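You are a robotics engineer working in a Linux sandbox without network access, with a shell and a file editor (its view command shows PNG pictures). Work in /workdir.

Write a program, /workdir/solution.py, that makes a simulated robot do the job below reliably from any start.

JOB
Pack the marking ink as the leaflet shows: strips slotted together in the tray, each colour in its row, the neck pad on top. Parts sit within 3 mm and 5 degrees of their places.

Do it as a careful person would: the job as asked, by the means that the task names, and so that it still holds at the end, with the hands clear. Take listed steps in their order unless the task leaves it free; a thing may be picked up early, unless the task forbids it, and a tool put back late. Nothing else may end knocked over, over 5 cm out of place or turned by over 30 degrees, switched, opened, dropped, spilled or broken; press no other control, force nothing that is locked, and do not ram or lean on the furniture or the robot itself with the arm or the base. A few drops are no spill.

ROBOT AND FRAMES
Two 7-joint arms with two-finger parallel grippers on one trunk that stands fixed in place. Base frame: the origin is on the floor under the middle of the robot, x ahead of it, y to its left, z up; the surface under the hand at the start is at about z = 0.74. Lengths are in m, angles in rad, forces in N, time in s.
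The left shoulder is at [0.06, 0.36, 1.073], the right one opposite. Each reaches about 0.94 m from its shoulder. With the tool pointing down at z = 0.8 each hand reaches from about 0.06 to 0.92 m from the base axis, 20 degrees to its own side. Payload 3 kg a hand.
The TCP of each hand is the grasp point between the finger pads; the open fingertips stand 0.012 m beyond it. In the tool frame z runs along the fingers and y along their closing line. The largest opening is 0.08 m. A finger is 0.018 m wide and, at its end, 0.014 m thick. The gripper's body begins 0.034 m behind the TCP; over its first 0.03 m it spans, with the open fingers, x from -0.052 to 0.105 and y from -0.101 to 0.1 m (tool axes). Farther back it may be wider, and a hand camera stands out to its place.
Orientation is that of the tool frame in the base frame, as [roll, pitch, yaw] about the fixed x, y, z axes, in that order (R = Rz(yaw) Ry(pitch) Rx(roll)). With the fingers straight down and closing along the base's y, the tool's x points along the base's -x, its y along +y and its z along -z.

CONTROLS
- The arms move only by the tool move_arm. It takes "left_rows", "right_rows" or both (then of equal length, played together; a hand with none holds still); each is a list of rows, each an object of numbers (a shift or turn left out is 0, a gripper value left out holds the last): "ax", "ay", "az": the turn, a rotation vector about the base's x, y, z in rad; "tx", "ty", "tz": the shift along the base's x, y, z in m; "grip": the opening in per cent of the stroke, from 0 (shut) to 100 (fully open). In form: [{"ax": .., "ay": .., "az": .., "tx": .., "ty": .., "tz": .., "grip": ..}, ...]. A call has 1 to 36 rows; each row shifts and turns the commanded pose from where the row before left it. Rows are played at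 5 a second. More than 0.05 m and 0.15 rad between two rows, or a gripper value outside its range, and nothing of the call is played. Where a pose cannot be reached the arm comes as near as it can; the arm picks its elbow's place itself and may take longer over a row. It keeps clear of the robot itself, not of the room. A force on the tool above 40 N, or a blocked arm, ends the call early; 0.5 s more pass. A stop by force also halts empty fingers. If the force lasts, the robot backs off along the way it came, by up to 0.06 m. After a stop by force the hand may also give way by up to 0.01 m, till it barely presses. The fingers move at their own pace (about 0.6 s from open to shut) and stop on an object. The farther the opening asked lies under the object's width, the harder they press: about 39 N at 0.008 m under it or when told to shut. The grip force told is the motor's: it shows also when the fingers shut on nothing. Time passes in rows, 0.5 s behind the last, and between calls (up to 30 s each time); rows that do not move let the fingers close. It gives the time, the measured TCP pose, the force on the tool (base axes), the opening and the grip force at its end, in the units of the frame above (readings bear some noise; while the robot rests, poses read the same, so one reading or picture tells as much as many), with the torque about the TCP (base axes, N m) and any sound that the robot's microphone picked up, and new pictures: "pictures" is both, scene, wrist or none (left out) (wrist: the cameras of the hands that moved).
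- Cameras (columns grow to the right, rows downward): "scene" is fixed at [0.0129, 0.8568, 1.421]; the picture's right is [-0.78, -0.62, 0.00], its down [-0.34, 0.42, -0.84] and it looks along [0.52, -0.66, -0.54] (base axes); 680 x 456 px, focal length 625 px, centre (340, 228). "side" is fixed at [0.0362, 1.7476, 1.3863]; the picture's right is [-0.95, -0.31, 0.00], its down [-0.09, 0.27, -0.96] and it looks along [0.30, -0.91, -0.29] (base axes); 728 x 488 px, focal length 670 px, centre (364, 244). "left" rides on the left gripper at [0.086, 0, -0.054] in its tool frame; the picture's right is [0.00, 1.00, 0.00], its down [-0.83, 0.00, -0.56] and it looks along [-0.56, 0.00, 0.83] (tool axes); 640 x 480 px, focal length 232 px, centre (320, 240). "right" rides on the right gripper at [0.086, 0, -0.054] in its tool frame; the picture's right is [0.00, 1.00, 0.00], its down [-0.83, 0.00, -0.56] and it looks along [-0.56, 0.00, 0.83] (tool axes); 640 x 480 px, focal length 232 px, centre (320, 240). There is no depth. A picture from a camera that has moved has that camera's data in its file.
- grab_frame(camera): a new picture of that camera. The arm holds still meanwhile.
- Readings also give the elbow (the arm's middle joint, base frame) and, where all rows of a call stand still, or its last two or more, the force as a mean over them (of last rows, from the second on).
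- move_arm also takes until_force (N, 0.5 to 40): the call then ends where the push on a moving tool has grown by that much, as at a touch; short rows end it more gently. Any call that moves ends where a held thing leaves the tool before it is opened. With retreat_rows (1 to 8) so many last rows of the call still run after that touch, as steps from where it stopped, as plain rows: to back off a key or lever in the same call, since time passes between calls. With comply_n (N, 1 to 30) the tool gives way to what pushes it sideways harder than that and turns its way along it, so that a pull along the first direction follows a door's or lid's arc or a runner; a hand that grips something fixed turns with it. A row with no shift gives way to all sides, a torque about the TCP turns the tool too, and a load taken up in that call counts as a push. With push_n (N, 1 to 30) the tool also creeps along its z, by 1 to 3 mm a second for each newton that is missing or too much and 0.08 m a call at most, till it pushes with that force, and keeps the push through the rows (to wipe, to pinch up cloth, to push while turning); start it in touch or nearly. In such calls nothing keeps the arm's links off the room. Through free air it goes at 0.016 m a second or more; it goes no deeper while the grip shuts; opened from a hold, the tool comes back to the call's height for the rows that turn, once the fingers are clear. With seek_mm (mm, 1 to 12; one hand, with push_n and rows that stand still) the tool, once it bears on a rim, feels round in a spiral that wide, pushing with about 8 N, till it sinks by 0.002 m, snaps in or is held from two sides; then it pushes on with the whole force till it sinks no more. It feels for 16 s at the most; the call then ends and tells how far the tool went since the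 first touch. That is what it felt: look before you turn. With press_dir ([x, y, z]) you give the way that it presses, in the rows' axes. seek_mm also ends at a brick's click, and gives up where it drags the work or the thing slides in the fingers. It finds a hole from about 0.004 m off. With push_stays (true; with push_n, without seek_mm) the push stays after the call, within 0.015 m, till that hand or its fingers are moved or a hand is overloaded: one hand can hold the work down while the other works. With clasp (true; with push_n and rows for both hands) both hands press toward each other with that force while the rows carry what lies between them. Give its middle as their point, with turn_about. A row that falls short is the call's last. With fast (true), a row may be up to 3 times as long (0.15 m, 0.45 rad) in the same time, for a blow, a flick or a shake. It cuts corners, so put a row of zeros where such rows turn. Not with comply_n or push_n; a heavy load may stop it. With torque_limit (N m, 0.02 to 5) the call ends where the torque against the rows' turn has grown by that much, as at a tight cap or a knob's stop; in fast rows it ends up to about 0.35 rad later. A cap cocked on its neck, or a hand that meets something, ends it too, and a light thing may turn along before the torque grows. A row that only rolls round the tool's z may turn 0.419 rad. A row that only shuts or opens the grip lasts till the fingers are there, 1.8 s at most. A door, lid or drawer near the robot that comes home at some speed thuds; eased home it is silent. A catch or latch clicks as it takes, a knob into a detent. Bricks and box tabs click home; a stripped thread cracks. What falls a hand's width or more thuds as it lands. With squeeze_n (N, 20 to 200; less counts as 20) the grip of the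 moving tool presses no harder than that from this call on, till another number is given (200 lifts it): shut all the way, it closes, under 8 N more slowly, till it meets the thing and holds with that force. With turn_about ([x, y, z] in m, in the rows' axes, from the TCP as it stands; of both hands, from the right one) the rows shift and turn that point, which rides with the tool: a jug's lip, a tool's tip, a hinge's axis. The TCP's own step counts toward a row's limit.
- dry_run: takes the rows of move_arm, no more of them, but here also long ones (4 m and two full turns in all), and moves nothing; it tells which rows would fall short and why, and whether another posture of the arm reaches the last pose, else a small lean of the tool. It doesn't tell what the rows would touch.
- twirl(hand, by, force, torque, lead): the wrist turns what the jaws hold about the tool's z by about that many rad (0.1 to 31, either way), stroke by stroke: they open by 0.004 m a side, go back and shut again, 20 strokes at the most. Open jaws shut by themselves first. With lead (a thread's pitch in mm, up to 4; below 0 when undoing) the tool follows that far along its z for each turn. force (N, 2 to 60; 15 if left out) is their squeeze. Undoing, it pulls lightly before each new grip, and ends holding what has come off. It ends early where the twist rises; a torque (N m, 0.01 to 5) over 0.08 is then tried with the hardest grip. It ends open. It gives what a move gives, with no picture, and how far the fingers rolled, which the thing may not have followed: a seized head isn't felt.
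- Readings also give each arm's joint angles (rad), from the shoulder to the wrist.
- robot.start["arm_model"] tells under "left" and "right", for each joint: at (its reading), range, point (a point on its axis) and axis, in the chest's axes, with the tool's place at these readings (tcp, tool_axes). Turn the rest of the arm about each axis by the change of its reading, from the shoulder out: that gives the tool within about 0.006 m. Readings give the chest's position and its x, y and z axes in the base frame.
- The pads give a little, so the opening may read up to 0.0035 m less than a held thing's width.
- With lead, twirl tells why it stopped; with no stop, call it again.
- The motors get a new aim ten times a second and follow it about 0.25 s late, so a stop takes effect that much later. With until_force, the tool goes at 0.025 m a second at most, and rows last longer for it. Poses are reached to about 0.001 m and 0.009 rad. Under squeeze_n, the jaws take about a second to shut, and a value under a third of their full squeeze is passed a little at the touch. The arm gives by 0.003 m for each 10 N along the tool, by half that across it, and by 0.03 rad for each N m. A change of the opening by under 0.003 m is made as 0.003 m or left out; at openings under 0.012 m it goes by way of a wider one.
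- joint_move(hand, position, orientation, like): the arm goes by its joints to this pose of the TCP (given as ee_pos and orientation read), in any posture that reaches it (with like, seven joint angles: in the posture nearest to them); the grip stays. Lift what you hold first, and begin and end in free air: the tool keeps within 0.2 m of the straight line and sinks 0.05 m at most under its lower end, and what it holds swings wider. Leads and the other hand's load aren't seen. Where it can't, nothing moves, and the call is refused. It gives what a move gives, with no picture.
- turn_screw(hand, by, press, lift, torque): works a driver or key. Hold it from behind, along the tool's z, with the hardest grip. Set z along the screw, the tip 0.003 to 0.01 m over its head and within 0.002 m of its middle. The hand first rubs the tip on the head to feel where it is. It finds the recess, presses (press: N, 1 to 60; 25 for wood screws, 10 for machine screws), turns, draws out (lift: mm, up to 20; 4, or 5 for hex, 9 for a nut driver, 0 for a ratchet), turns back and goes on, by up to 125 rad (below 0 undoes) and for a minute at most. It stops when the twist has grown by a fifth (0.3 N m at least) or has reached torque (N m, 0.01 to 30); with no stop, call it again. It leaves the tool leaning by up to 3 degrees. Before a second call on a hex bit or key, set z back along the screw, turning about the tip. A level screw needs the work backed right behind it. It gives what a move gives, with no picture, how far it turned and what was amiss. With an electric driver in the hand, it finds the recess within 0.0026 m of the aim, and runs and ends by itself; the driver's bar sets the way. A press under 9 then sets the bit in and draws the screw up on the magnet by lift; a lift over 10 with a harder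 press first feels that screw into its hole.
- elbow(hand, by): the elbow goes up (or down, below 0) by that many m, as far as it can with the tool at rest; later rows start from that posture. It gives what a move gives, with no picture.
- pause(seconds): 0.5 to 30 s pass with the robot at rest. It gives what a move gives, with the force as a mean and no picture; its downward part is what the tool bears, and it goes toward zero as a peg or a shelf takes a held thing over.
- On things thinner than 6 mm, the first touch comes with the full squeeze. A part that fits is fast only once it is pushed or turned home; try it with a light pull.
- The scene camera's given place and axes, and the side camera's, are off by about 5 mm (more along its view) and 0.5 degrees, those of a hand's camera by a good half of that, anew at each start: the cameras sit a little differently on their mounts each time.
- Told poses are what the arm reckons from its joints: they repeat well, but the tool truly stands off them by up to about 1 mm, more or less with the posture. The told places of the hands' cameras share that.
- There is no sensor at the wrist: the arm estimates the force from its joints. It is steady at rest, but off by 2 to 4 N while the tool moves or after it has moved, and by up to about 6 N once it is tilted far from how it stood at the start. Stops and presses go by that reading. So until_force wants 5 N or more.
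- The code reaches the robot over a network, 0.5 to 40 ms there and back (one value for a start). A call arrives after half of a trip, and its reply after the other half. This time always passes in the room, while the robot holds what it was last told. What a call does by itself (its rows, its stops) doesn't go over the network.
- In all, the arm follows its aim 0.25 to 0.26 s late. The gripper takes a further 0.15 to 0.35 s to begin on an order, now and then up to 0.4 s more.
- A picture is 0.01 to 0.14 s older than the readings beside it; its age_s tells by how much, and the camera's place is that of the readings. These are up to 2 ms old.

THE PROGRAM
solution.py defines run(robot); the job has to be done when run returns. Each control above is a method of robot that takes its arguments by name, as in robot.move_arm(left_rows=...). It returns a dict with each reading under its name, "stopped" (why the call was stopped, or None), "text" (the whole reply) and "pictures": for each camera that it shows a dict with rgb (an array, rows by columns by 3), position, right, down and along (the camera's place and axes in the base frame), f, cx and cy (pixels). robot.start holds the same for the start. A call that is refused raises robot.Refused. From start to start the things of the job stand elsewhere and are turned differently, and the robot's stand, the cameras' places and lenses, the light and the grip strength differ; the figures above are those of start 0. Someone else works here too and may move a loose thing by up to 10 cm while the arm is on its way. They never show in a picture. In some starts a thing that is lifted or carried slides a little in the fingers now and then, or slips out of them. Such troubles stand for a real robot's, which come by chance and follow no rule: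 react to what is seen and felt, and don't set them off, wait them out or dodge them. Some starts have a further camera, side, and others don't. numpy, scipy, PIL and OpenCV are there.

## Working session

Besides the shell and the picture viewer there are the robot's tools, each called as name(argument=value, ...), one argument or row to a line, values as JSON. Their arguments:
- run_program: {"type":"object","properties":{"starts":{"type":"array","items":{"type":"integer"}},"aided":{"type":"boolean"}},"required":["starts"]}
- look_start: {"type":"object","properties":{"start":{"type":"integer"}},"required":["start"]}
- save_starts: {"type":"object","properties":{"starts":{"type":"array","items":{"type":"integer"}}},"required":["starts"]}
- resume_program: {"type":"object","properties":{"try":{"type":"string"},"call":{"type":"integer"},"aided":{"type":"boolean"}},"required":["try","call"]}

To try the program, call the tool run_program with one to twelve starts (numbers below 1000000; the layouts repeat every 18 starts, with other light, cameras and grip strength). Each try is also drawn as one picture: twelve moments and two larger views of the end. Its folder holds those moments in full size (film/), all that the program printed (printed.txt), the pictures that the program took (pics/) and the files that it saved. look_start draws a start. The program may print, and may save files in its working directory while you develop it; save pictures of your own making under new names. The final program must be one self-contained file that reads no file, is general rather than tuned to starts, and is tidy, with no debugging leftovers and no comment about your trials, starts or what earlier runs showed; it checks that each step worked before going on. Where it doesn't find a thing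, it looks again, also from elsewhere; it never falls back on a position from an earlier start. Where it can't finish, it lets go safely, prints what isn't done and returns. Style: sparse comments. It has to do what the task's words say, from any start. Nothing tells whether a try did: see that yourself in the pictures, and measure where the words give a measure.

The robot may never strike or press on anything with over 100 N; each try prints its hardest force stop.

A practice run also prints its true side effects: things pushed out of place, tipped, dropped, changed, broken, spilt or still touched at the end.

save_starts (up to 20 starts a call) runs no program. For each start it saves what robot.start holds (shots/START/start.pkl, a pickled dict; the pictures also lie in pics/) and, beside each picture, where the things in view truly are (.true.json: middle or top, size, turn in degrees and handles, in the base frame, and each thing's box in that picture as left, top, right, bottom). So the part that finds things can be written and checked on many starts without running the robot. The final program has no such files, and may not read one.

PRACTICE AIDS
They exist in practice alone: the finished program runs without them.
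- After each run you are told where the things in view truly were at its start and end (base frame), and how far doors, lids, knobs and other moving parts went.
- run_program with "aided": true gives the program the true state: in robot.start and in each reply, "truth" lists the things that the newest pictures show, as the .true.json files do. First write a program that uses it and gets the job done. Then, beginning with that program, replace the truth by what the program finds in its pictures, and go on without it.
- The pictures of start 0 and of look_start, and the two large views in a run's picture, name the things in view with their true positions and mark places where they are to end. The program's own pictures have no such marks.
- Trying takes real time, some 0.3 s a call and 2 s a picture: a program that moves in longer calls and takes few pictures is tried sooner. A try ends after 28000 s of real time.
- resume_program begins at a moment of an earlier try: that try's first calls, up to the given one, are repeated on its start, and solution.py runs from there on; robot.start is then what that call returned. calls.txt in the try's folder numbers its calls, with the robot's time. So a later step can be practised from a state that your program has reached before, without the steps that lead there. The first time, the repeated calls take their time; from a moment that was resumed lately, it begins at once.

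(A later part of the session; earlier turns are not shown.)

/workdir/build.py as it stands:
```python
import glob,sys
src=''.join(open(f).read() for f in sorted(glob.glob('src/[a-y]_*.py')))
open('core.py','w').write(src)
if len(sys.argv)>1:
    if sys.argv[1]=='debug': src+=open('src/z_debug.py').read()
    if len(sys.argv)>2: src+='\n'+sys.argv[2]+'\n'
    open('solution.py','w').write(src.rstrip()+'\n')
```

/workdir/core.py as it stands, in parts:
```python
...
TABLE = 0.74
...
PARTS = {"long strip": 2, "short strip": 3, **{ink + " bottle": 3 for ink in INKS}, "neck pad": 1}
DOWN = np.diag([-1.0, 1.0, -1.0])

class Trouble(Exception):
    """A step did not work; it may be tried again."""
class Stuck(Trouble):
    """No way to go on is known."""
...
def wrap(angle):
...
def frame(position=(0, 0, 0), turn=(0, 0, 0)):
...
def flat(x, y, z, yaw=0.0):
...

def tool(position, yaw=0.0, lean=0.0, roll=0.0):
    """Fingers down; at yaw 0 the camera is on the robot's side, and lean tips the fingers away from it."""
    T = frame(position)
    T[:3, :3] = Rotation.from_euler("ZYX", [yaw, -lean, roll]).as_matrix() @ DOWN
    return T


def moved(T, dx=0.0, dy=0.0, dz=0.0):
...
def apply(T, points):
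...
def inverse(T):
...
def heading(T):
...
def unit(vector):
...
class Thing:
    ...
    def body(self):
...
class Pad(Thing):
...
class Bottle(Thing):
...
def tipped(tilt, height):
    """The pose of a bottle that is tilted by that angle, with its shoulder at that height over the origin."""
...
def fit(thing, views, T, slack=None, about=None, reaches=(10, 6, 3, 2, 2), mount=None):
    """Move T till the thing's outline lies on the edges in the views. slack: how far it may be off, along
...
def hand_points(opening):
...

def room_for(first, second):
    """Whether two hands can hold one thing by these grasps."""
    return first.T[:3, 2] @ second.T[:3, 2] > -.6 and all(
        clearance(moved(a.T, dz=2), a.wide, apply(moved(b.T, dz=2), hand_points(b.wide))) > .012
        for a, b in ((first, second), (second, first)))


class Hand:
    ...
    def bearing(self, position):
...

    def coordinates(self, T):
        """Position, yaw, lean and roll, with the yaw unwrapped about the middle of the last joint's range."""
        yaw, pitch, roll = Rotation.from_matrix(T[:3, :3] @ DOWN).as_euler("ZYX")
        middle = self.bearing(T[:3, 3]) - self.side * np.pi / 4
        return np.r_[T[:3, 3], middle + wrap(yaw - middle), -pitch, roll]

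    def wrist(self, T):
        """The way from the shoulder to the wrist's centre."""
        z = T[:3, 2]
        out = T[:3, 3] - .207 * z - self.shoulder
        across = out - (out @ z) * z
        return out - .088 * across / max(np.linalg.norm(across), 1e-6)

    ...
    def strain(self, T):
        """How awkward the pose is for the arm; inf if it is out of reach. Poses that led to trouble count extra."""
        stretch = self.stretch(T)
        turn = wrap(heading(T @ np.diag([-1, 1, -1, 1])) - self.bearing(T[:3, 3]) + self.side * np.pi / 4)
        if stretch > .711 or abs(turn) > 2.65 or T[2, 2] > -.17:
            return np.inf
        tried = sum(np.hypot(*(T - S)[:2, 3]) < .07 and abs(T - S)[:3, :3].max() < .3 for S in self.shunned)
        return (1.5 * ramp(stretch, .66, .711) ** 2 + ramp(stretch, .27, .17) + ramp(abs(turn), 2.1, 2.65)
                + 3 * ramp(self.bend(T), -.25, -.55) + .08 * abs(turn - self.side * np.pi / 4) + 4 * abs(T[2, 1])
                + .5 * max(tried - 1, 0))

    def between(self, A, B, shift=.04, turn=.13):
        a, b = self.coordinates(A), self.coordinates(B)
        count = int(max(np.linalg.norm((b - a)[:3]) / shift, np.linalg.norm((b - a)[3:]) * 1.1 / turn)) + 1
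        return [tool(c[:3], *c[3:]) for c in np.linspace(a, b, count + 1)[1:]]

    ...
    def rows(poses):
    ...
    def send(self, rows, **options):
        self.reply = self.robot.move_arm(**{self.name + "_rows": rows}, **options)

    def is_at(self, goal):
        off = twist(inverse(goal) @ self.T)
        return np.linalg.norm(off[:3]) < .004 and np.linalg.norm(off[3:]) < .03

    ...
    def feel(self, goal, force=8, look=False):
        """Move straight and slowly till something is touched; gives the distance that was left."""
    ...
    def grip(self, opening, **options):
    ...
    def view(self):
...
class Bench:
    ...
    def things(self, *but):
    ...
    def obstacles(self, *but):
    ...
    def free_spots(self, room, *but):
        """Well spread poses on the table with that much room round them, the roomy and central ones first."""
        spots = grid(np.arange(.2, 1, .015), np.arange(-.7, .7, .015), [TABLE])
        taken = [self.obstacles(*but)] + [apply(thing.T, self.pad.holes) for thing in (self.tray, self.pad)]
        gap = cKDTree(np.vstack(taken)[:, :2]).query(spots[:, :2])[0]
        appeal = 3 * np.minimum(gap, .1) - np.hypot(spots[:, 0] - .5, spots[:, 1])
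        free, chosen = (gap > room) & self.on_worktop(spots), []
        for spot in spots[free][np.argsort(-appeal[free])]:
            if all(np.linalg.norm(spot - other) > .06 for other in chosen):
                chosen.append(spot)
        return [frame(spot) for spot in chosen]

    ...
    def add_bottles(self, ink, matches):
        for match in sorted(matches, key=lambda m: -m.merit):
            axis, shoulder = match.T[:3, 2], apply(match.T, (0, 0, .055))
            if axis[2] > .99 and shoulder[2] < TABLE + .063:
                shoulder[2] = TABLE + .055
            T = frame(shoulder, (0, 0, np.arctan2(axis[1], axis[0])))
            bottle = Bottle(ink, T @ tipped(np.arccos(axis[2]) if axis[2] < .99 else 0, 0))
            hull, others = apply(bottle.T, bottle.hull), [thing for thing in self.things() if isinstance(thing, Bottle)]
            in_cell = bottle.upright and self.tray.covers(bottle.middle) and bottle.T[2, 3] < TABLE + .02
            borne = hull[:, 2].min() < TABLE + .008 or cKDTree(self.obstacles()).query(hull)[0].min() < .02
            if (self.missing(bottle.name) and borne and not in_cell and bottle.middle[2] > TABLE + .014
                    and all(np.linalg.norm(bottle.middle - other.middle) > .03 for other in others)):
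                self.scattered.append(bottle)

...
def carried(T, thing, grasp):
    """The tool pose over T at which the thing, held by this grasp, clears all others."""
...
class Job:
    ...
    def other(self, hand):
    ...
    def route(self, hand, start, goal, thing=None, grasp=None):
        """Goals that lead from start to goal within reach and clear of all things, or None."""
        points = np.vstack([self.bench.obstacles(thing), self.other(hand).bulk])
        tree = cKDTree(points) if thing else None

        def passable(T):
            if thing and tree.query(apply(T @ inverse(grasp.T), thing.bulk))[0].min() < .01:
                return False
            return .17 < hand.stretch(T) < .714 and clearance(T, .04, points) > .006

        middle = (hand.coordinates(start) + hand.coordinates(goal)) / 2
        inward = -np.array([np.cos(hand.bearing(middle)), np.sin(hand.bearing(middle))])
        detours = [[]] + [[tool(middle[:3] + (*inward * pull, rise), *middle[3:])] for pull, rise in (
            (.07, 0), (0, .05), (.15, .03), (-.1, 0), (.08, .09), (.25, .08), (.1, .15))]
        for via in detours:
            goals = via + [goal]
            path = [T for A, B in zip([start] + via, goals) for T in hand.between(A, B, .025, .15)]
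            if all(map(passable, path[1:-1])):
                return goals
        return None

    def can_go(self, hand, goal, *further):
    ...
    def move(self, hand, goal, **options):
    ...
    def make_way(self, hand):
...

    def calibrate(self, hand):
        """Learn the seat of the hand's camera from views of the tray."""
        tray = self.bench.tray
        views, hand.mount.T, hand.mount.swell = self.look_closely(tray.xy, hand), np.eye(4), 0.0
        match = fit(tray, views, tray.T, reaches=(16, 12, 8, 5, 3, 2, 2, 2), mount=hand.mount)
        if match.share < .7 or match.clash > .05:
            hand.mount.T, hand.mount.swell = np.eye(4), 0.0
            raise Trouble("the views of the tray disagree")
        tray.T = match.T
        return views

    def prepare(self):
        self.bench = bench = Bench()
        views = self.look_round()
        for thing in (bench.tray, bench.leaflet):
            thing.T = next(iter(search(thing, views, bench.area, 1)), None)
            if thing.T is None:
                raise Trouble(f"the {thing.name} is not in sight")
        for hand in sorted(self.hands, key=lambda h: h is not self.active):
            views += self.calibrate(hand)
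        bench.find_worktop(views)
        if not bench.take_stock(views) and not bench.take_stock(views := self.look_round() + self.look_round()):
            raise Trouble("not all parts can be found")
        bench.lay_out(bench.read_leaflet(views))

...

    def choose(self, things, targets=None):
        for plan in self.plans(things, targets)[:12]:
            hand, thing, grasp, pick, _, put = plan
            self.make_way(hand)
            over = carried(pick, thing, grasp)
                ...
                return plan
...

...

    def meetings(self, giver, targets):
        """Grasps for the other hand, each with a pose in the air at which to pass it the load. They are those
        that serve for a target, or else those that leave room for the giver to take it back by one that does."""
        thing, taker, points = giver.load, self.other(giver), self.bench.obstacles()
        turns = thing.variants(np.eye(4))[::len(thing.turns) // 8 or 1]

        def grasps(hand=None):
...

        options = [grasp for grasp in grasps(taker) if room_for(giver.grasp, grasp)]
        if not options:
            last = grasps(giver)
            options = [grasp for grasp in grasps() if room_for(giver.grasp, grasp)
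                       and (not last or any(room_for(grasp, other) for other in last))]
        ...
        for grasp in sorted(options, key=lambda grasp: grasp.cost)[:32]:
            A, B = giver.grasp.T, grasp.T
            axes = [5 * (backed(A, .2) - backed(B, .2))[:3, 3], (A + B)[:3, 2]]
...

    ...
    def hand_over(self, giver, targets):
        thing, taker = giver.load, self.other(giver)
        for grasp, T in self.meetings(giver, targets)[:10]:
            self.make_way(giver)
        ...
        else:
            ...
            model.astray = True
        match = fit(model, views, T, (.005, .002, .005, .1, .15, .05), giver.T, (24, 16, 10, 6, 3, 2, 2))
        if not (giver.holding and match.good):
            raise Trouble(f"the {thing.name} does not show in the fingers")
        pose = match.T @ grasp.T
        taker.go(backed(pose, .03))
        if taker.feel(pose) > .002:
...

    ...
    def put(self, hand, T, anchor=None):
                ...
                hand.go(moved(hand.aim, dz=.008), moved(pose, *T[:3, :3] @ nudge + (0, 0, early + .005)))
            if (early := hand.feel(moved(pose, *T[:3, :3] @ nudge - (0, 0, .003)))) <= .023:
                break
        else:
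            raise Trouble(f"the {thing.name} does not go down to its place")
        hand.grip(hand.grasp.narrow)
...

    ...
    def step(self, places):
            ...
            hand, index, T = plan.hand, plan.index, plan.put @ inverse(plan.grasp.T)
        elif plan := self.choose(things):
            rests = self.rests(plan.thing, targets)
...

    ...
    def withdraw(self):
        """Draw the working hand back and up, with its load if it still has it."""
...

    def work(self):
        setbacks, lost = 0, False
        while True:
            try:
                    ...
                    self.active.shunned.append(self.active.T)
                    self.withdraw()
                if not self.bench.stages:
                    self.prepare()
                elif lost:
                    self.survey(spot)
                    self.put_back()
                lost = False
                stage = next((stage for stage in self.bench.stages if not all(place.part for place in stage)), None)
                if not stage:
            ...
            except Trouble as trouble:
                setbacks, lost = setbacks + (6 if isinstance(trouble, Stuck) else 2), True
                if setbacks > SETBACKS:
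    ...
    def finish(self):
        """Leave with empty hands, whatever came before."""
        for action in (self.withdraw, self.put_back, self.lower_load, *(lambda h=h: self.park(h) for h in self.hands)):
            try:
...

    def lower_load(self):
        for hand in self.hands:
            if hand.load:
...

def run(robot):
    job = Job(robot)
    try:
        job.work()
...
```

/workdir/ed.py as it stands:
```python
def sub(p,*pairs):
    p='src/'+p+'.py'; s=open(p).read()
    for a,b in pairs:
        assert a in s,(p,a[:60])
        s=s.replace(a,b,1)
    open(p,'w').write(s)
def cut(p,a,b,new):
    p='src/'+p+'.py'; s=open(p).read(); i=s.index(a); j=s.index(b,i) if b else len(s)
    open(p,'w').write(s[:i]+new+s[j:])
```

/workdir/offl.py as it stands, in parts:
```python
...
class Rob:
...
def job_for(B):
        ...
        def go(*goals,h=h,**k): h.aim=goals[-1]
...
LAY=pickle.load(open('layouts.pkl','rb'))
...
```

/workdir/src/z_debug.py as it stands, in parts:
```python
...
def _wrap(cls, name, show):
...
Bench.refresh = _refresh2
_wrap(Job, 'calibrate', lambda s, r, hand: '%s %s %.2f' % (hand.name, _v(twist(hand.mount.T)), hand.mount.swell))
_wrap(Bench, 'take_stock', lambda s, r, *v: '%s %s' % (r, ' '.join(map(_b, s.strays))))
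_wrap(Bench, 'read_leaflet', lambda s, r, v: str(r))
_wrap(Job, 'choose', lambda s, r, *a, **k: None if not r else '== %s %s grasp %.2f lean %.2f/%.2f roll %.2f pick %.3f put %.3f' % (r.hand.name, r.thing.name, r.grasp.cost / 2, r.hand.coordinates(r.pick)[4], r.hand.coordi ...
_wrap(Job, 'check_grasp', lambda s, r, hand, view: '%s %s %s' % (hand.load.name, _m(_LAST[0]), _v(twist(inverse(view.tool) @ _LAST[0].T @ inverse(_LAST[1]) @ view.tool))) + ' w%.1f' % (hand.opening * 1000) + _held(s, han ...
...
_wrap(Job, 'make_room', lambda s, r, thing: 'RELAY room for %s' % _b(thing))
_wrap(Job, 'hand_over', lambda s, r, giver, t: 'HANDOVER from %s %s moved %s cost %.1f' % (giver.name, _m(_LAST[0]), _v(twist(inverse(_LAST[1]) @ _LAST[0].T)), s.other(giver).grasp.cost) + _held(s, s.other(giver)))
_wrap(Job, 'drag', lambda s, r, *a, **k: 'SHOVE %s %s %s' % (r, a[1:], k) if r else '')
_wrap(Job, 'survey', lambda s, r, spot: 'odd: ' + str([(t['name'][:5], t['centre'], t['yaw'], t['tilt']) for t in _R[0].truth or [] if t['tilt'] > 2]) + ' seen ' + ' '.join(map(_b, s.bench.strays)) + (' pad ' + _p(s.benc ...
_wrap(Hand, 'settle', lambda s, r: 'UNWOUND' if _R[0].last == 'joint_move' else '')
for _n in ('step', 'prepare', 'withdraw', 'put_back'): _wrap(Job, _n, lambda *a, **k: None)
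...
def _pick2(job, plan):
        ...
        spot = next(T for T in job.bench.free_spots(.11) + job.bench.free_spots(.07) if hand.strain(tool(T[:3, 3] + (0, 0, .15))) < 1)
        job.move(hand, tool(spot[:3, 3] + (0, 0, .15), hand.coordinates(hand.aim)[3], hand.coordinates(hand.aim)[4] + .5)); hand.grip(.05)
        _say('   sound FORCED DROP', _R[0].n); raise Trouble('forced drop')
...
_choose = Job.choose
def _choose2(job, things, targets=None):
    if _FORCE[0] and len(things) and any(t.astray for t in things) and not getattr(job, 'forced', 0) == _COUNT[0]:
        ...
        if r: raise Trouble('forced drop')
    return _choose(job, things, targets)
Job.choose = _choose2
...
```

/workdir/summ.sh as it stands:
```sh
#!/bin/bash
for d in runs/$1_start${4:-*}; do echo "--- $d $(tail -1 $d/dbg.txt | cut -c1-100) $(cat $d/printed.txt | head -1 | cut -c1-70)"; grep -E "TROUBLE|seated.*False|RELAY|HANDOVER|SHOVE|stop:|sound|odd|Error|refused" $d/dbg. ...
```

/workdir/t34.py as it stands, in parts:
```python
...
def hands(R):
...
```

```bash
cd /workdir && python - <<'E'
from ed import *
sub('a_geom',("""def tool(position, yaw=0.0, lean=0.0, roll=0.0):""","""def tool(position, yaw=0.0, lean=0.0):"""),
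("""    T = frame(position)
    T[:3, :3] = Rotation.from_euler("ZYX", [yaw, -lean, roll]).as_matrix() @ DOWN
    return T
""","""    return flat(*position, yaw) @ frame(turn=(0, -lean, 0)) @ DOWN


def posed(coordinates):
    \"\"\"The tool pose from its position, its tilt about the base's x and y, and its yaw.\"\"\"
    x, y, z, about_x, about_y, yaw = coordinates
    return frame((x, y, z), (about_x, about_y, 0)) @ flat(0, 0, 0, yaw) @ DOWN
"""),("DOWN = np.diag([-1.0, 1.0, -1.0])","DOWN = np.diag([-1.0, 1.0, -1.0, 1.0])"))
cut('d_hand',"    def coordinates(self, T):","    def wrist(self, T):",'''    def coordinates(self, T):
        """The inverse of posed, with the yaw unwrapped about the middle of the last joint's range."""
        tilt = unit(np.cross((0, 0, -1), T[:3, 2])) * np.arccos(np.clip(-T[2, 2], -1, 1))
        middle = self.bearing(T[:3, 3]) - self.side * np.pi / 4
        return np.r_[T[:3, 3], tilt[:2], middle + wrap(heading(frame(turn=-tilt) @ T @ DOWN) - middle)]

''')
sub('d_hand',("heading(T @ np.diag([-1, 1, -1, 1]))","heading(T @ DOWN)"),("* 1.1 / turn","* 1.2 / turn"),
("return [tool(c[:3], *c[3:]) for c in np.linspace(a, b, count + 1)[1:]]","return [posed(c) for c in np.linspace(a, b, count + 1)[1:]]"),
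("def room_for(first, second):","def room_for(first, second, gap=.012):"),("hand_points(b.wide))) > .012","hand_points(b.wide))) > gap"))
sub('f_job',("[[tool(middle[:3] + (*inward * pull, rise), *middle[3:])] for pull, rise in (","[[moved(posed(middle), *inward * pull, rise)] for pull, rise in ("),
('''    def calibrate(self, hand):
        """Learn the seat of the hand's camera from views of the tray."""''','''    def calibrate(self, hand, lookouts):
        """Learn the seat of the hand's camera from near and far views of the tray."""'''),
("        tray.T = match.T\n        return views\n","""        far = [view for view in lookouts if view.mount is hand.mount]
        tray.T = fit(tray, views + far, match.T, reaches=(4, 3, 2, 2), mount=hand.mount).T
        return views
"""),("views += self.calibrate(hand)","views += self.calibrate(hand, views)"),
# only take by a grasp from which there is a way on
("""    def choose(self, things, targets=None):
        for plan in self.plans(things, targets)[:12]:
            hand, thing, grasp, pick, _, put = plan
""","""    def choose(self, things, targets=None, later=()):
        \"\"\"The first plan that the arm can follow. A grasp that can't put the thing down has to allow passing it on.\"\"\"
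        plans = (plan for plan in self.plans(things, targets) if plan.grasp.use in ("pack", "stand")
                 or self.meetings(plan.hand, plan.thing, plan.grasp, later, .014))
        for plan in itertools.islice(plans, 12):
            hand, thing, grasp, pick, _, put = plan
"""),
("elif plan := self.choose(things):","elif plan := self.choose(things, later=targets):"),
("    def meetings(self, giver, targets):","    def meetings(self, giver, thing, held, targets, gap):"),
("        thing, taker, points = giver.load, self.other(giver), self.bench.obstacles()\n","        taker, points = self.other(giver), self.bench.obstacles(thing)\n"),
("grasps(taker) if room_for(giver.grasp, grasp)]","grasps(taker) if room_for(held, grasp, gap)]"),
("grasps() if room_for(giver.grasp, grasp)","grasps() if room_for(held, grasp, gap)"),
("A, B = giver.grasp.T, grasp.T","A, B = held.T, grasp.T"),
("for grasp, T in self.meetings(giver, targets)[:10]:","for grasp, T in self.meetings(giver, thing, giver.grasp, targets, .01)[:10]:"),
("""        match = fit(model, views, T, (.005, .002, .005, .1, .15, .05), giver.T, (24, 16, 10, 6, 3, 2, 2))
        if not (giver.holding and match.good):
            raise Trouble(f"the {thing.name} does not show in the fingers")
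        pose = match.T @ grasp.T
""","""        swung = [giver.T @ frame(turn=(0, angle, 0)) @ inverse(giver.grasp.T) for angle in np.linspace(-.6, .6, 7)]
        match = max((fit(model, views, T, (.005, .002, .005, .1, .15, .05), giver.T, (24, 16, 10, 6, 3, 2, 2))
                     for T in swung), key=lambda match: match.merit)
        if not (giver.holding and match.good):
            raise Trouble(f"the {thing.name} does not show in the fingers")
        giver.grasp, pose = giver.grasp._replace(T=inverse(match.T) @ giver.T), match.T @ grasp.T
        if not room_for(giver.grasp, grasp, .004):
            return
"""),
("""            if (early := hand.feel(moved(pose, *T[:3, :3] @ nudge - (0, 0, .003)))) <= .023:
                break
        else:
""","""            early = hand.feel(moved(pose, *T[:3, :3] @ nudge - (0, 0, .003)))
            if early < (.01 if nudge.any() else .023):
                break
        else:
            # A strip that has caught swings in the fingers; the other hand has to take it afresh.
            hand.grasp = hand.grasp._replace(use="hold" if isinstance(thing, Strip) else hand.grasp.use)
"""),
("""        setbacks, lost = 0, False
""","""        setbacks = lost = 0
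"""),
("""                    self.withdraw()
                if not self.bench.stages:""","""                    self.withdraw()
                    if lost > 2 and self.bench.held:
                        spot = self.lay_down()
                if not self.bench.stages:"""),
("                lost = False\n","                lost = 0\n"),
("(6 if isinstance(trouble, Stuck) else 2), True","(6 if isinstance(trouble, Stuck) else 2), lost + 1"),
("self.put_back, self.lower_load,","self.put_back, self.lay_down,"))
cut('f_job',"\n    def lower_load(self):","\n\ndef run(robot):","")
sub('f_job',("    def work(self):",'''    def lay_down(self):
        """Lower the load onto free table however it sits in the fingers, and tell where."""
        for hand in (hand for hand in self.hands if hand.load):
            thing, grasp = hand.load, hand.grasp
            self.make_way(hand)
            for room, rise in itertools.product((.13, .1, .07, .04), (0, .06)):
                for spot in self.bench.free_spots(room)[:12]:
                    T = tool(spot[:3, 3], hand.bearing(spot[:3, 3]))
                    low = moved(T, dz=TABLE - min(apply(T @ inverse(grasp.T), thing.bulk)[:, 2].min(), TABLE - .014))
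                    over = moved(carried(low, thing, grasp), dz=rise)
                    if self.can_go(hand, over, low):
                        self.move(hand, over)
                        hand.feel(low)
                        hand.grip(grasp.wide)
                        hand.load = self.bench.held = None
                        hand.go(over)
                        return spot[:2, 3]
            raise Stuck(f"there is no room for the {thing.name}")
        return None

    def work(self):'''))
sub('e_job',("""            if axis[2] > .99 and shoulder[2] < TABLE + .063:
                shoulder[2] = TABLE + .055
            T = frame(shoulder, (0, 0, np.arctan2(axis[1], axis[0])))
            bottle = Bottle(ink, T @ tipped(np.arccos(axis[2]) if axis[2] < .99 else 0, 0))
            hull, others = apply(bottle.T, bottle.hull), [thing for thing in self.things() if isinstance(thing, Bottle)]
""","""            propped = cKDTree(self.obstacles()).query(apply(match.T, Bottle.hull))[0].min() < .02
            tilt = 0 if axis[2] > (.99 if propped else .9) else np.arccos(axis[2])
            if not tilt and shoulder[2] < TABLE + (.063 if propped else .07):
                shoulder[2] = TABLE + .055
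            bottle = Bottle(ink, flat(*shoulder, np.arctan2(axis[1], axis[0])) @ tipped(tilt, 0))
            others = [thing for thing in self.things() if isinstance(thing, Bottle)]
"""),("borne = hull[:, 2].min() < TABLE + .008 or cKDTree(self.obstacles()).query(hull)[0].min() < .02","borne = propped or bottle.body[:, 2].min() < TABLE + .008"))
sub('z_debug',("r.hand.coordinates(r.pick)[4], r.hand.coordinates(r.pick if r.put is None else r.put)[4], r.hand.coordinates(r.pick)[5],","-np.arcsin(r.pick[2, 0]), -np.arcsin((r.pick if r.put is None else r.put)[2, 0]), r.pick[2, 1],"),
("hand.coordinates(hand.aim)[3], hand.coordinates(hand.aim)[4] + .5)","hand.coordinates(hand.aim)[5], .5)"),
("lambda s, r, hand: '%s %s %.2f'","lambda s, r, hand, far: '%s %s %.2f'"),
("def _choose2(job, things, targets=None):","def _choose2(job, things, targets=None, **k):"),("return _choose(job, things, targets)","return _choose(job, things, targets, **k)"),
("lambda s, r, giver, t: 'HANDOVER from %s %s moved","lambda s, r, giver, t: 'HANDOVER postponed' if giver.load else 'HANDOVER from %s %s moved"),
("_wrap(Hand, 'settle'","_wrap(Job, 'lay_down', lambda s, r: '' if r is None else 'RELAY laid down at %s' % r)\n_wrap(Hand, 'settle'"))
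E
python build.py; grep -n "DOWN" src/*.py | cut -c1-120; python - <<'E'
from offl import *
j=job_for(copy.deepcopy(LAY[1])); h=j.hands[0]; rng=np.random.default_rng(0); worst=0; err=0
for i in range(300):
    A,B=[tool(rng.uniform((.3,-.3,.8),(.7,.5,1.1)),rng.uniform(-3,3),rng.uniform(-1.4,1.4))@frame(turn=(rng.uniform(-.5,.5),0,0)) for _ in 'ab']
    err=max(err,abs(posed(h.coordinates(A))-A).max())
    worst=max([worst]+[np.linalg.norm([r['ax'],r['ay'],r['az']]) for r in h.rows([A]+h.between(A,B))])
print(err,worst, tool((0,0,0),.3,.2)[2,0])
E
python t58.py
```

```text
src/a_geom.py:20:DOWN = np.diag([-1.0, 1.0, -1.0, 1.0])
src/a_geom.py:54:    return flat(*position, yaw) @ frame(turn=(0, -lean, 0)) @ DOWN
src/a_geom.py:60:    return frame((x, y, z), (about_x, about_y, 0)) @ flat(0, 0, 0, yaw) @ DOWN
src/d_hand.py:81:        return np.r_[T[:3, 3], tilt[:2], middle + wrap(heading(frame(turn=-tilt) @ T @ DOWN) - middle)]
src/d_hand.py:102:        turn = wrap(heading(T @ DOWN) - self.bearing(T[:3, 3]) + self.side * np.pi / 4)
1.908195823574488e-15 0.12675226986633617 -0.19866933079506122
[(0, [], 0.8), (1, [], 0.5), (2, ['bla:relay', 'red:relay'], 2.2), (3, [], 2.2), (4, [], 0.7), (5, [], 1.1), (6, [], 0.5), (7, [], 1.7), (8, [], 1.7), (9, [], 0.4), (10, ['bla:relay', 'blu:relay', 'red:relay', 'gre:relay'], 1.9), (11, [], 0.3), (12, [], 1.7), (13, [], 1.0), (14, [], 0.9), (15, [], 2.7), (16, [], 1.6), (17, [], 1.9)]
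```

```bash
cd /workdir && python - <<'E'
from ed import *
cut('f_job',"            for room, rise in itertools.product((.13","            raise Stuck(f\"there is no room",'''            for spot in (T[:3, 3] for room in (.13, .1, .07, .04) for T in self.bench.free_spots(room)[:12]):
                T = tool(spot, hand.bearing(spot))
                low = moved(T, dz=max(TABLE - apply(T @ inverse(grasp.T), thing.bulk)[:, 2].min(), .014))
                if self.can_go(hand, over := carried(low, thing, grasp), low):
                    self.move(hand, over)
                    hand.feel(low)
                    hand.grip(grasp.wide)
                    hand.load = self.bench.held = None
                    hand.go(over)
                    return spot[:2]
''')
sub('e_job',("        taken = [self.obstacles(*but)] + [apply(thing.T, self.pad.holes) for thing in (self.tray, self.pad)]\n",
"        taken = [self.obstacles(*but)] + [apply(T, Pad.holes) for T in (self.tray.T, self.pad.T) if T is not None]\n"))
sub('d_hand',("""        self.reply = self.robot.move_arm(**{self.name + "_rows": rows}, **options)
""","""        try:
            self.reply = self.robot.move_arm(**{self.name + "_rows": rows}, **options)
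        except self.robot.Refused as refusal:
            raise Trouble(f"a move was refused ({refusal})") from None
"""))
E
python build.py debug "_DROPS,_MAX,_UPTO,_BIAS[0]={'strip':.45},2,5,.15"; python -c "import solution"
```

```text
(no output)
```

run_program(
  starts=[51,47,50,52,53,57],
  aided=true,
)

```text
start 51: the program ran to its end; ended at 1326 s after 635 calls; force stops 0; side effects: none; picture: runs/022_start51/film.png
truly, at the start (base frame, m): bottle tray middle [0.677, 0.136, 0.775], turned -178.0 degrees; long strip middle [0.656, 0.351, 0.785], turned -90.0 degrees; long strip middle [0.696, 0.351, 0.785], turned -90.0 degrees; short strip middle [0.536, 0.352, 0.785], turned -90.0 degrees; short strip middle [0.576, 0.351, 0.785], turned -90.0 degrees; short strip middle [0.616, 0.351, 0.785], turned -90.0 degrees; black marking ink bottle middle [0.824, -0.131, 0.788], turned 9.0 degrees; black marking ink bottle middle [0.66, -0.163, 0.788], turned -24.0 degrees; black marking ink bottle middle [0.719, -0.235, 0.788], turned -169.0 degrees; blue marking ink bottle middle [0.636, -0.071, 0.788], turned 86.0 degrees; blue marking ink bottle middle [0.821, -0.207, 0.788], turned -5.0 degrees; blue marking ink bottle middle [0.597, -0.382, 0.788], turned -20.0 degrees; red marking ink bottle middle [0.685, -0.36, 0.788], turned -62.0 degrees; red marking ink bottle middle [0.622, 0.0, 0.788], turned -103.0 degrees; red marking ink bottle middle [0.531, -0.247, 0.788], turned -144.0 degrees; green marking ink bottle middle [0.446, -0.107, 0.788], turned -14.0 degrees
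truly, at the end (base frame, m): bottle tray middle [0.679, 0.134, 0.775], turned -178.0 degrees; long strip middle [0.68, 0.111, 0.777], turned 2.0 degrees; long strip middle [0.679, 0.158, 0.777], turned -178.0 degrees; short strip middle [0.726, 0.136, 0.777], turned -88.0 degrees; short strip middle [0.679, 0.134, 0.777], turned -88.0 degrees; short strip middle [0.632, 0.133, 0.777], turned -88.0 degrees; black marking ink bottle middle [0.824, -0.131, 0.788], turned 9.0 degrees; black marking ink bottle middle [0.66, -0.163, 0.788], turned -24.0 degrees; black marking ink bottle middle [0.719, -0.235, 0.788], turned -169.0 degrees; blue marking ink bottle middle [0.636, -0.071, 0.788], turned 86.0 degrees; blue marking ink bottle middle [0.821, -0.207, 0.788], turned -5.0 degrees; blue marking ink bottle middle [0.597, -0.382, 0.788], turned -20.0 degrees; red marking ink bottle middle [0.685, -0.36, 0.788], turned -62.0 degrees; red marking ink bottle middle [0.622, 0.0, 0.788], turned -103.0 degrees; red marking ink bottle middle [0.531, -0.247, 0.788], turned -144.0 degrees; green marking ink bottle middle [0.446, -0.107, 0.788], turned -14.0 degrees

start 47: the program ran to its end; ended at 475 s after 253 calls; force stops 0; side effects: none; picture: runs/022_start47/film.png
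truly, at the start (base frame, m): bottle tray middle [0.634, 0.131, 0.775], turned -2.0 degrees; long strip middle [0.53, 0.443, 0.785], turned -89.0 degrees; long strip middle [0.57, 0.444, 0.785], turned -89.0 degrees; short strip middle [0.41, 0.441, 0.785], turned -89.0 degrees; short strip middle [0.45, 0.442, 0.785], turned -89.0 degrees; short strip middle [0.49, 0.443, 0.785], turned -89.0 degrees; black marking ink bottle middle [0.659, -0.027, 0.788], turned 146.0 degrees; black marking ink bottle middle [0.778, -0.21, 0.788], turned -112.0 degrees; black marking ink bottle middle [0.751, -0.06, 0.788], turned 68.0 degrees; blue marking ink bottle middle [0.443, -0.309, 0.788], turned -139.0 degrees; blue marking ink bottle middle [0.366, -0.171, 0.788], turned 86.0 degrees; blue marking ink bottle middle [0.507, -0.206, 0.788], turned 5.0 degrees; red marking ink bottle middle [0.638, -0.239, 0.788], turned -67.0 degrees; red marking ink bottle middle [0.446, -0.154, 0.788], turned -90.0 degrees; red marking ink bottle middle [0.683, -0.163, 0.788], turned 96.0 degrees; green marking ink bottle middle [0.374, -0.287, 0.788], turned 11.0 degrees
truly, at the end (base frame, m): bottle tray middle [0.643, 0.132, 0.775], turned -2.0 degrees; long strip middle [0.642, 0.109, 0.777], turned -2.0 degrees; long strip middle [0.644, 0.156, 0.777], turned -2.0 degrees; short strip middle [0.69, 0.13, 0.777], turned -92.0 degrees; short strip middle [0.643, 0.132, 0.777], turned -92.0 degrees; short strip middle [0.596, 0.134, 0.777], turned 88.0 degrees; black marking ink bottle middle [0.659, -0.027, 0.788], turned 146.0 degrees; black marking ink bottle middle [0.778, -0.21, 0.788], turned -112.0 degrees; black marking ink bottle middle [0.751, -0.06, 0.788], turned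 68.0 degrees; blue marking ink bottle middle [0.443, -0.309, 0.788], turned -139.0 degrees; blue marking ink bottle middle [0.366, -0.171, 0.788], turned 86.0 degrees; blue marking ink bottle middle [0.507, -0.206, 0.788], turned 5.0 degrees; red marking ink bottle middle [0.638, -0.239, 0.788], turned -67.0 degrees; red marking ink bottle middle [0.446, -0.154, 0.788], turned -90.0 degrees; red marking ink bottle middle [0.683, -0.163, 0.788], turned 96.0 degrees; green marking ink bottle middle [0.374, -0.287, 0.788], turned 11.0 degrees

start 50: the program ran to its end; ended at 304 s after 152 calls; force stops 0; side effects: none; picture: runs/022_start50/film.png
truly, at the start (base frame, m): bottle tray middle [0.647, 0.095, 0.775], turned 83.0 degrees; long strip middle [0.663, 0.366, 0.785], turned -87.0 degrees; long strip middle [0.703, 0.369, 0.785], turned -87.0 degrees; short strip middle [0.543, 0.359, 0.785], turned -87.0 degrees; short strip middle [0.583, 0.362, 0.785], turned -87.0 degrees; short strip middle [0.623, 0.364, 0.785], turned -87.0 degrees; black marking ink bottle middle [0.555, -0.176, 0.788], turned -156.0 degrees; black marking ink bottle middle [0.45, -0.229, 0.788], turned -115.0 degrees; black marking ink bottle middle [0.778, -0.259, 0.788], turned 143.0 degrees; blue marking ink bottle middle [0.643, -0.171, 0.788], turned 143.0 degrees; blue marking ink bottle middle [0.349, -0.174, 0.788], turned 137.0 degrees; blue marking ink bottle middle [0.459, -0.148, 0.788], turned -112.0 degrees; red marking ink bottle middle [0.688, -0.259, 0.788], turned 69.0 degrees; red marking ink bottle middle [0.793, -0.064, 0.788], turned 26.0 degrees; red marking ink bottle middle [0.519, -0.313, 0.788], turned 58.0 degrees; green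 marking ink bottle middle [0.633, -0.05, 0.788], turned -169.0 degrees
truly, at the end (base frame, m): bottle tray middle [0.651, 0.093, 0.775], turned 82.0 degrees; long strip middle [0.627, 0.096, 0.777], turned -98.0 degrees; long strip middle [0.674, 0.09, 0.777], turned -98.0 degrees; short strip middle [0.657, 0.139, 0.777], turned -7.0 degrees; short strip middle [0.651, 0.093, 0.777], turned -8.0 degrees; short strip middle [0.644, 0.046, 0.777], turned 172.0 degrees; black marking ink bottle middle [0.555, -0.176, 0.788], turned -156.0 degrees; black marking ink bottle middle [0.45, -0.229, 0.788], turned -115.0 degrees; black marking ink bottle middle [0.778, -0.259, 0.788], turned 143.0 degrees; blue marking ink bottle middle [0.643, -0.171, 0.788], turned 143.0 degrees; blue marking ink bottle middle [0.349, -0.174, 0.788], turned 137.0 degrees; blue marking ink bottle middle [0.459, -0.148, 0.788], turned -112.0 degrees; red marking ink bottle middle [0.688, -0.259, 0.788], turned 69.0 degrees; red marking ink bottle middle [0.793, -0.064, 0.788], turned 26.0 degrees; red marking ink bottle middle [0.519, -0.313, 0.788], turned 58.0 degrees; green marking ink bottle middle [0.633, -0.05, 0.788], turned -169.0 degrees

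start 52: the program ran to its end; ended at 401 s after 210 calls; force stops 0; side effects: none; picture: runs/022_start52/film.png
truly, at the start (base frame, m): bottle tray middle [0.648, -0.021, 0.775], turned -91.0 degrees; long strip middle [0.711, 0.324, 0.785], turned -69.0 degrees; long strip middle [0.749, 0.339, 0.785], turned -69.0 degrees; short strip middle [0.6, 0.28, 0.785], turned -69.0 degrees; short strip middle [0.637, 0.295, 0.785], turned -69.0 degrees; short strip middle [0.674, 0.309, 0.785], turned -69.0 degrees; black marking ink bottle middle [0.873, -0.199, 0.788], turned 76.0 degrees; black marking ink bottle middle [0.554, -0.271, 0.788], turned 98.0 degrees; black marking ink bottle middle [0.756, -0.419, 0.788], turned 171.0 degrees; blue marking ink bottle middle [0.643, -0.345, 0.788], turned -60.0 degrees; blue marking ink bottle middle [0.568, -0.338, 0.788], turned 49.0 degrees; blue marking ink bottle middle [0.505, -0.176, 0.788], turned -135.0 degrees; red marking ink bottle middle [0.801, -0.215, 0.788], turned 172.0 degrees; red marking ink bottle middle [0.733, -0.224, 0.788], turned -145.0 degrees; red marking ink bottle middle [0.465, -0.379, 0.788], turned 38.0 degrees; green marking ink bottle middle [0.438, -0.313, 0.788], turned 89.0 degrees
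truly, at the end (base frame, m): bottle tray middle [0.65, -0.022, 0.775], turned -91.0 degrees; long strip middle [0.626, -0.022, 0.777], turned -91.0 degrees; long strip middle [0.673, -0.023, 0.777], turned -91.0 degrees; short strip middle [0.65, -0.023, 0.777], turned -1.0 degrees; short strip middle [0.649, -0.069, 0.777], turned -1.0 degrees; short strip middle [0.651, 0.024, 0.777], turned -1.0 degrees; black marking ink bottle middle [0.873, -0.199, 0.788], turned 76.0 degrees; black marking ink bottle middle [0.554, -0.271, 0.788], turned 98.0 degrees; black marking ink bottle middle [0.756, -0.419, 0.788], turned 171.0 degrees; blue marking ink bottle middle [0.643, -0.345, 0.788], turned -60.0 degrees; blue marking ink bottle middle [0.568, -0.338, 0.788], turned 49.0 degrees; blue marking ink bottle middle [0.505, -0.176, 0.788], turned -135.0 degrees; red marking ink bottle middle [0.801, -0.215, 0.788], turned 172.0 degrees; red marking ink bottle middle [0.733, -0.224, 0.788], turned -145.0 degrees; red marking ink bottle middle [0.465, -0.379, 0.788], turned 38.0 degrees; green marking ink bottle middle [0.438, -0.313, 0.788], turned 89.0 degrees

start 53: the program ran to its end; ended at 694 s after 344 calls; force stops 0; side effects: none; picture: runs/022_start53/film.png
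truly, at the start (base frame, m): bottle tray middle [0.66, 0.214, 0.775], turned -91.0 degrees; long strip middle [0.601, 0.436, 0.785], turned -100.0 degrees; long strip middle [0.641, 0.429, 0.785], turned -100.0 degrees; short strip middle [0.483, 0.456, 0.785], turned -100.0 degrees; short strip middle [0.522, 0.45, 0.785], turned -100.0 degrees; short strip middle [0.562, 0.443, 0.785], turned -100.0 degrees; black marking ink bottle middle [0.705, -0.111, 0.788], turned 89.0 degrees; black marking ink bottle middle [0.404, -0.297, 0.788], turned 150.0 degrees; black marking ink bottle middle [0.791, -0.009, 0.788], turned 154.0 degrees; blue marking ink bottle middle [0.634, -0.189, 0.788], turned -92.0 degrees; blue marking ink bottle middle [0.75, 0.061, 0.788], turned -58.0 degrees; blue marking ink bottle middle [0.372, -0.044, 0.788], turned 69.0 degrees; red marking ink bottle middle [0.768, -0.154, 0.788], turned -76.0 degrees; red marking ink bottle middle [0.671, 0.021, 0.788], turned -108.0 degrees; red marking ink bottle middle [0.465, -0.185, 0.788], turned -64.0 degrees; green marking ink bottle middle [0.383, -0.21, 0.788], turned 67.0 degrees
truly, at the end (base frame, m): bottle tray middle [0.663, 0.211, 0.775], turned -91.0 degrees; long strip middle [0.686, 0.211, 0.777], turned -91.0 degrees; long strip middle [0.639, 0.212, 0.777], turned 89.0 degrees; short strip middle [0.664, 0.259, 0.777], turned -1.0 degrees; short strip middle [0.663, 0.211, 0.777], turned 179.0 degrees; short strip middle [0.662, 0.165, 0.777], turned 179.0 degrees; black marking ink bottle middle [0.705, -0.111, 0.788], turned 89.0 degrees; black marking ink bottle middle [0.404, -0.297, 0.788], turned 150.0 degrees; black marking ink bottle middle [0.791, -0.009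, 0.788], turned 154.0 degrees; blue marking ink bottle middle [0.634, -0.189, 0.788], turned -92.0 degrees; blue marking ink bottle middle [0.75, 0.061, 0.788], turned -58.0 degrees; blue marking ink bottle middle [0.372, -0.044, 0.788], turned 69.0 degrees; red marking ink bottle middle [0.768, -0.154, 0.788], turned -76.0 degrees; red marking ink bottle middle [0.671, 0.021, 0.788], turned -108.0 degrees; red marking ink bottle middle [0.465, -0.185, 0.788], turned -64.0 degrees; green marking ink bottle middle [0.383, -0.21, 0.788], turned 67.0 degrees

start 57: the program ran to its end; ended at 590 s after 269 calls; force stops 0; side effects: none; picture: runs/022_start57/film.png
truly, at the start (base frame, m): bottle tray middle [0.747, 0.009, 0.775], turned 91.0 degrees; long strip middle [0.756, 0.256, 0.785], turned -101.0 degrees; long strip middle [0.795, 0.248, 0.785], turned -101.0 degrees; short strip middle [0.638, 0.278, 0.785], turned -101.0 degrees; short strip middle [0.677, 0.271, 0.785], turned -101.0 degrees; short strip middle [0.717, 0.263, 0.785], turned -101.0 degrees; black marking ink bottle middle [0.819, -0.318, 0.788], turned 95.0 degrees; black marking ink bottle middle [0.468, -0.313, 0.788], turned -71.0 degrees; black marking ink bottle middle [0.663, -0.312, 0.788], turned 111.0 degrees; blue marking ink bottle middle [0.754, -0.222, 0.788], turned -138.0 degrees; blue marking ink bottle middle [0.682, -0.395, 0.788], turned -55.0 degrees; blue marking ink bottle middle [0.441, -0.146, 0.788], turned 95.0 degrees; red marking ink bottle middle [0.585, -0.16, 0.788], turned 175.0 degrees; red marking ink bottle middle [0.515, -0.155, 0.788], turned 156.0 degrees; red marking ink bottle middle [0.416, -0.233, 0.788], turned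 112.0 degrees; green marking ink bottle middle [0.825, -0.235, 0.788], turned 32.0 degrees
truly, at the end (base frame, m): bottle tray middle [0.752, 0.01, 0.775], turned 91.0 degrees; long strip middle [0.729, 0.01, 0.777], turned 91.0 degrees; long strip middle [0.776, 0.011, 0.777], turned -89.0 degrees; short strip middle [0.753, -0.037, 0.777], turned -179.0 degrees; short strip middle [0.752, 0.01, 0.777], turned 1.0 degrees; short strip middle [0.751, 0.057, 0.777], turned 1.0 degrees; black marking ink bottle middle [0.819, -0.318, 0.788], turned 95.0 degrees; black marking ink bottle middle [0.468, -0.313, 0.788], turned -71.0 degrees; black marking ink bottle middle [0.663, -0.312, 0.788], turned 111.0 degrees; blue marking ink bottle middle [0.754, -0.222, 0.788], turned -138.0 degrees; blue marking ink bottle middle [0.682, -0.395, 0.788], turned -55.0 degrees; blue marking ink bottle middle [0.441, -0.146, 0.788], turned 95.0 degrees; red marking ink bottle middle [0.585, -0.16, 0.788], turned 175.0 degrees; red marking ink bottle middle [0.515, -0.155, 0.788], turned 156.0 degrees; red marking ink bottle middle [0.416, -0.233, 0.788], turned 112.0 degrees; green marking ink bottle middle [0.825, -0.235, 0.788], turned 32.0 degrees
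```

```bash
cd /workdir; ./summ.sh 022 105 34 51;  for s in 47 50 52 53 57; do ./summ.sh 022 80 14 $s | grep -v "HO \|make_room\|SHOVE True"; done
```

```text
--- runs/022_start51 END 635 1326.2 
FORCED DROP 33 long strip 2 16
61 110s [long  [0.639 0.315 0.794] -100.0 44 short [0.615 0.351 0.785] -90.0 3] seen lon0.639,0.315!z0.79
101 200s [long  [0.637 0.315 0.794] -100.0 44 short [0.614 0.351 0.785] -90.0 3] seen lon0.638,0.315!z0.7
121 245s HO left s0.69 c0.00 h562 cost 3.0 true [-0.0 -1.2 0.6] tilt 58
135 265s HO right s0.81 c0.01 h694 cost 0.0 true [0.4 0.5 -0.1] tilt 56
141 276s RELAY 0.6551,0.3505,0.7520,-90.6
FORCED DROP 157 short strip 0 4
187 359s [short [0.497 0.352 0.762] -91.0 130] seen sho0.496,0.352!z0.763,t131,h179
226 441s [short [0.497 0.352 0.762] -91.0 129] seen sho0.496,0.351!z0.763,t129,h179
265 524s [short [0.495 0.352 0.761] -91.0 128] seen sho0.495,0.352!z0.763,t128,h179
270 542s wipe SHOVE way [0.0 40.0 -0.0]
300 597s [short [0.494 0.375 0.758] -88.0 121] seen sho0.494,0.375!z0.760,t122,h-179
300 597s drag SHOVE True 0 {}
300 597s make_room RELAY room for sho0.495,0.352!z0.763,t128,h179
305 616s wipe SHOVE way [0.0 40.0 -0.0]
334 673s [short [0.491 0.376 0.749] -84.0 100] seen sho0.490,0.377!z0.750,t101,h-174
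334 673s drag SHOVE True 0 {}
334 673s make_room RELAY room for sho0.494,0.375!z0.760,t122,h-179
339 690s wipe SHOVE way [0.0 40.0 -0.0]
368 739s [short [0.498 0.414 0.75] -78.0 98] seen sho0.497,0.414!z0.751,t99,h-167
368 739s drag SHOVE True 0 {}
368 739s make_room RELAY room for sho0.490,0.377!z0.750,t101,h-174
373 757s wipe SHOVE way [-15.3 37.0 -0.0]
402 814s [short [0.485 0.445 0.748] -79.0 96] seen sho0.484,0.446!z0.750,t98,h-168
402 814s drag SHOVE True 0 {}
402 814s make_room RELAY room for sho0.497,0.414!z0.751,t99,h-167
407 831s wipe SHOVE way [-15.3 37.0 -0.0]
436 881s [short [0.475 0.471 0.741] -81.0 90] seen sho0.474,0.471!z0.742,t91,h-171
436 881s drag SHOVE True 0 {}
436 881s make_room RELAY room for sho0.484,0.446!z0.750,t98,h-168
   stop: 441 907.2 stopped in row 1 left hand: the held thing left the tool; the commanded pose is now th
!! 441 907.2 step the fingers did not close on the short strip
472 968s [short [0.485 0.472 0.741] -89.0 90] seen sho0.484,0.472!z0.742,t91,h-180
477 986s wipe SHOVE way [0.0 40.0 0.0]
--- runs/022_start47 END 253 474.6 
FORCED DROP 32 long strip 2 4
61 112s [long  [0.529 0.443 0.785] -89.0 3 long  [0.549 0.443 0.797] -89.0 42] s
FORCED BIAS 97 long strip 24
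!! 107 190.5 put the long strip does not go down to its place
113 204s [long  [0.338 0.5 1.098] 0.0 23] seen 
148 264s RELAY 0.5729,0.4437,0.7520,91.1
FORCED DROP 176 short strip 5 9
203 368s [short [0.584 0.297 0.808] -6.0 90] seen sho0.585,0.296!z0.809,t90,h84
--- runs/022_start50 END 152 304.0 
FORCED DROP 32 long strip 2 4
60 106s [] seen lon0.664,0.370!z0.786,t0,h6
FORCED DROP 87 short strip 1 4
118 222s [] seen sho0.544,0.361!z0.786,t0,h60
--- runs/022_start52 END 210 400.6 
FORCED DROP 54 short strip 2 4
84 150s [short [0.617 0.289 0.797] -69.0 42 short [0.637 0.295 0.785] -69.0 3] s
123 226s [short [0.617 0.289 0.797] -69.0 42 short [0.637 0.295 0.785] -69.0 3] 
128 246s wipe SHOVE way [-26.8 64.7 -0.0]
157 295s [short [0.599 0.297 0.784] -90.0 52 short [0.637 0.298 0.785] -69.0 3] 
--- runs/022_start53 END 344 694.3 
FORCED DROP 32 long strip 2 4
62 117s [long  [0.58 0.44 0.797] -100.0 42 short [0.56 0.443 0.785] -100.0 3] se
101 200s [long  [0.579 0.44 0.797] -100.0 42 short [0.559 0.443 0.785] -100.0 3]
   stop: 109 222.6 stopped in row 11 left hand: the held thing left the tool; th
!! 109 222.6 hand_over stopped in row 11 left hand: the held thing left the tool
137 277s [long  [0.524 0.114 0.757] -105.0 63 short [0.558 0.443 0.785] -100.0 3
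150 317s RELAY 0.5600,-0.3250,0.7400,0.0
156 333s wipe SHOVE way [-15.3 37.0 -0.0]
!! 157 334.8 drag the arm fell short
187 389s [long  [0.526 0.143 0.741] -97.0 90 short [0.558 0.443 0.785] -100.0 3]
--- runs/022_start57 END 269 589.7 
FORCED DROP 32 long strip 0 4
56 105s [long  [0.754 0.256 0.785] -101.0 3 long  [0.775 0.254 0.797] -101.0 42]
61 122s wipe SHOVE way [26.8 64.7 -0.0]
84 171s [long  [0.754 0.256 0.785] -101.0 3 long  [0.778 0.257 0.799] -98.0 41] 
89 186s wipe SHOVE way [26.8 64.7 -0.0]
113 239s [long  [0.753 0.256 0.785] -101.0 3 long  [0.8 0.248 0.786] -75.0 43] s
!! 117 251.6 step the strip rack has moved
143 300s [long  [0.753 0.256 0.785] -101.0 3 long  [0.8 0.248 0.786] -75.0 43] s
FORCED BIAS 150 long strip 147
177 384s [long  [0.829 0.243 0.762] -80.0 89] seen lon0.830,0.243!z0.764,t89,h-1
```

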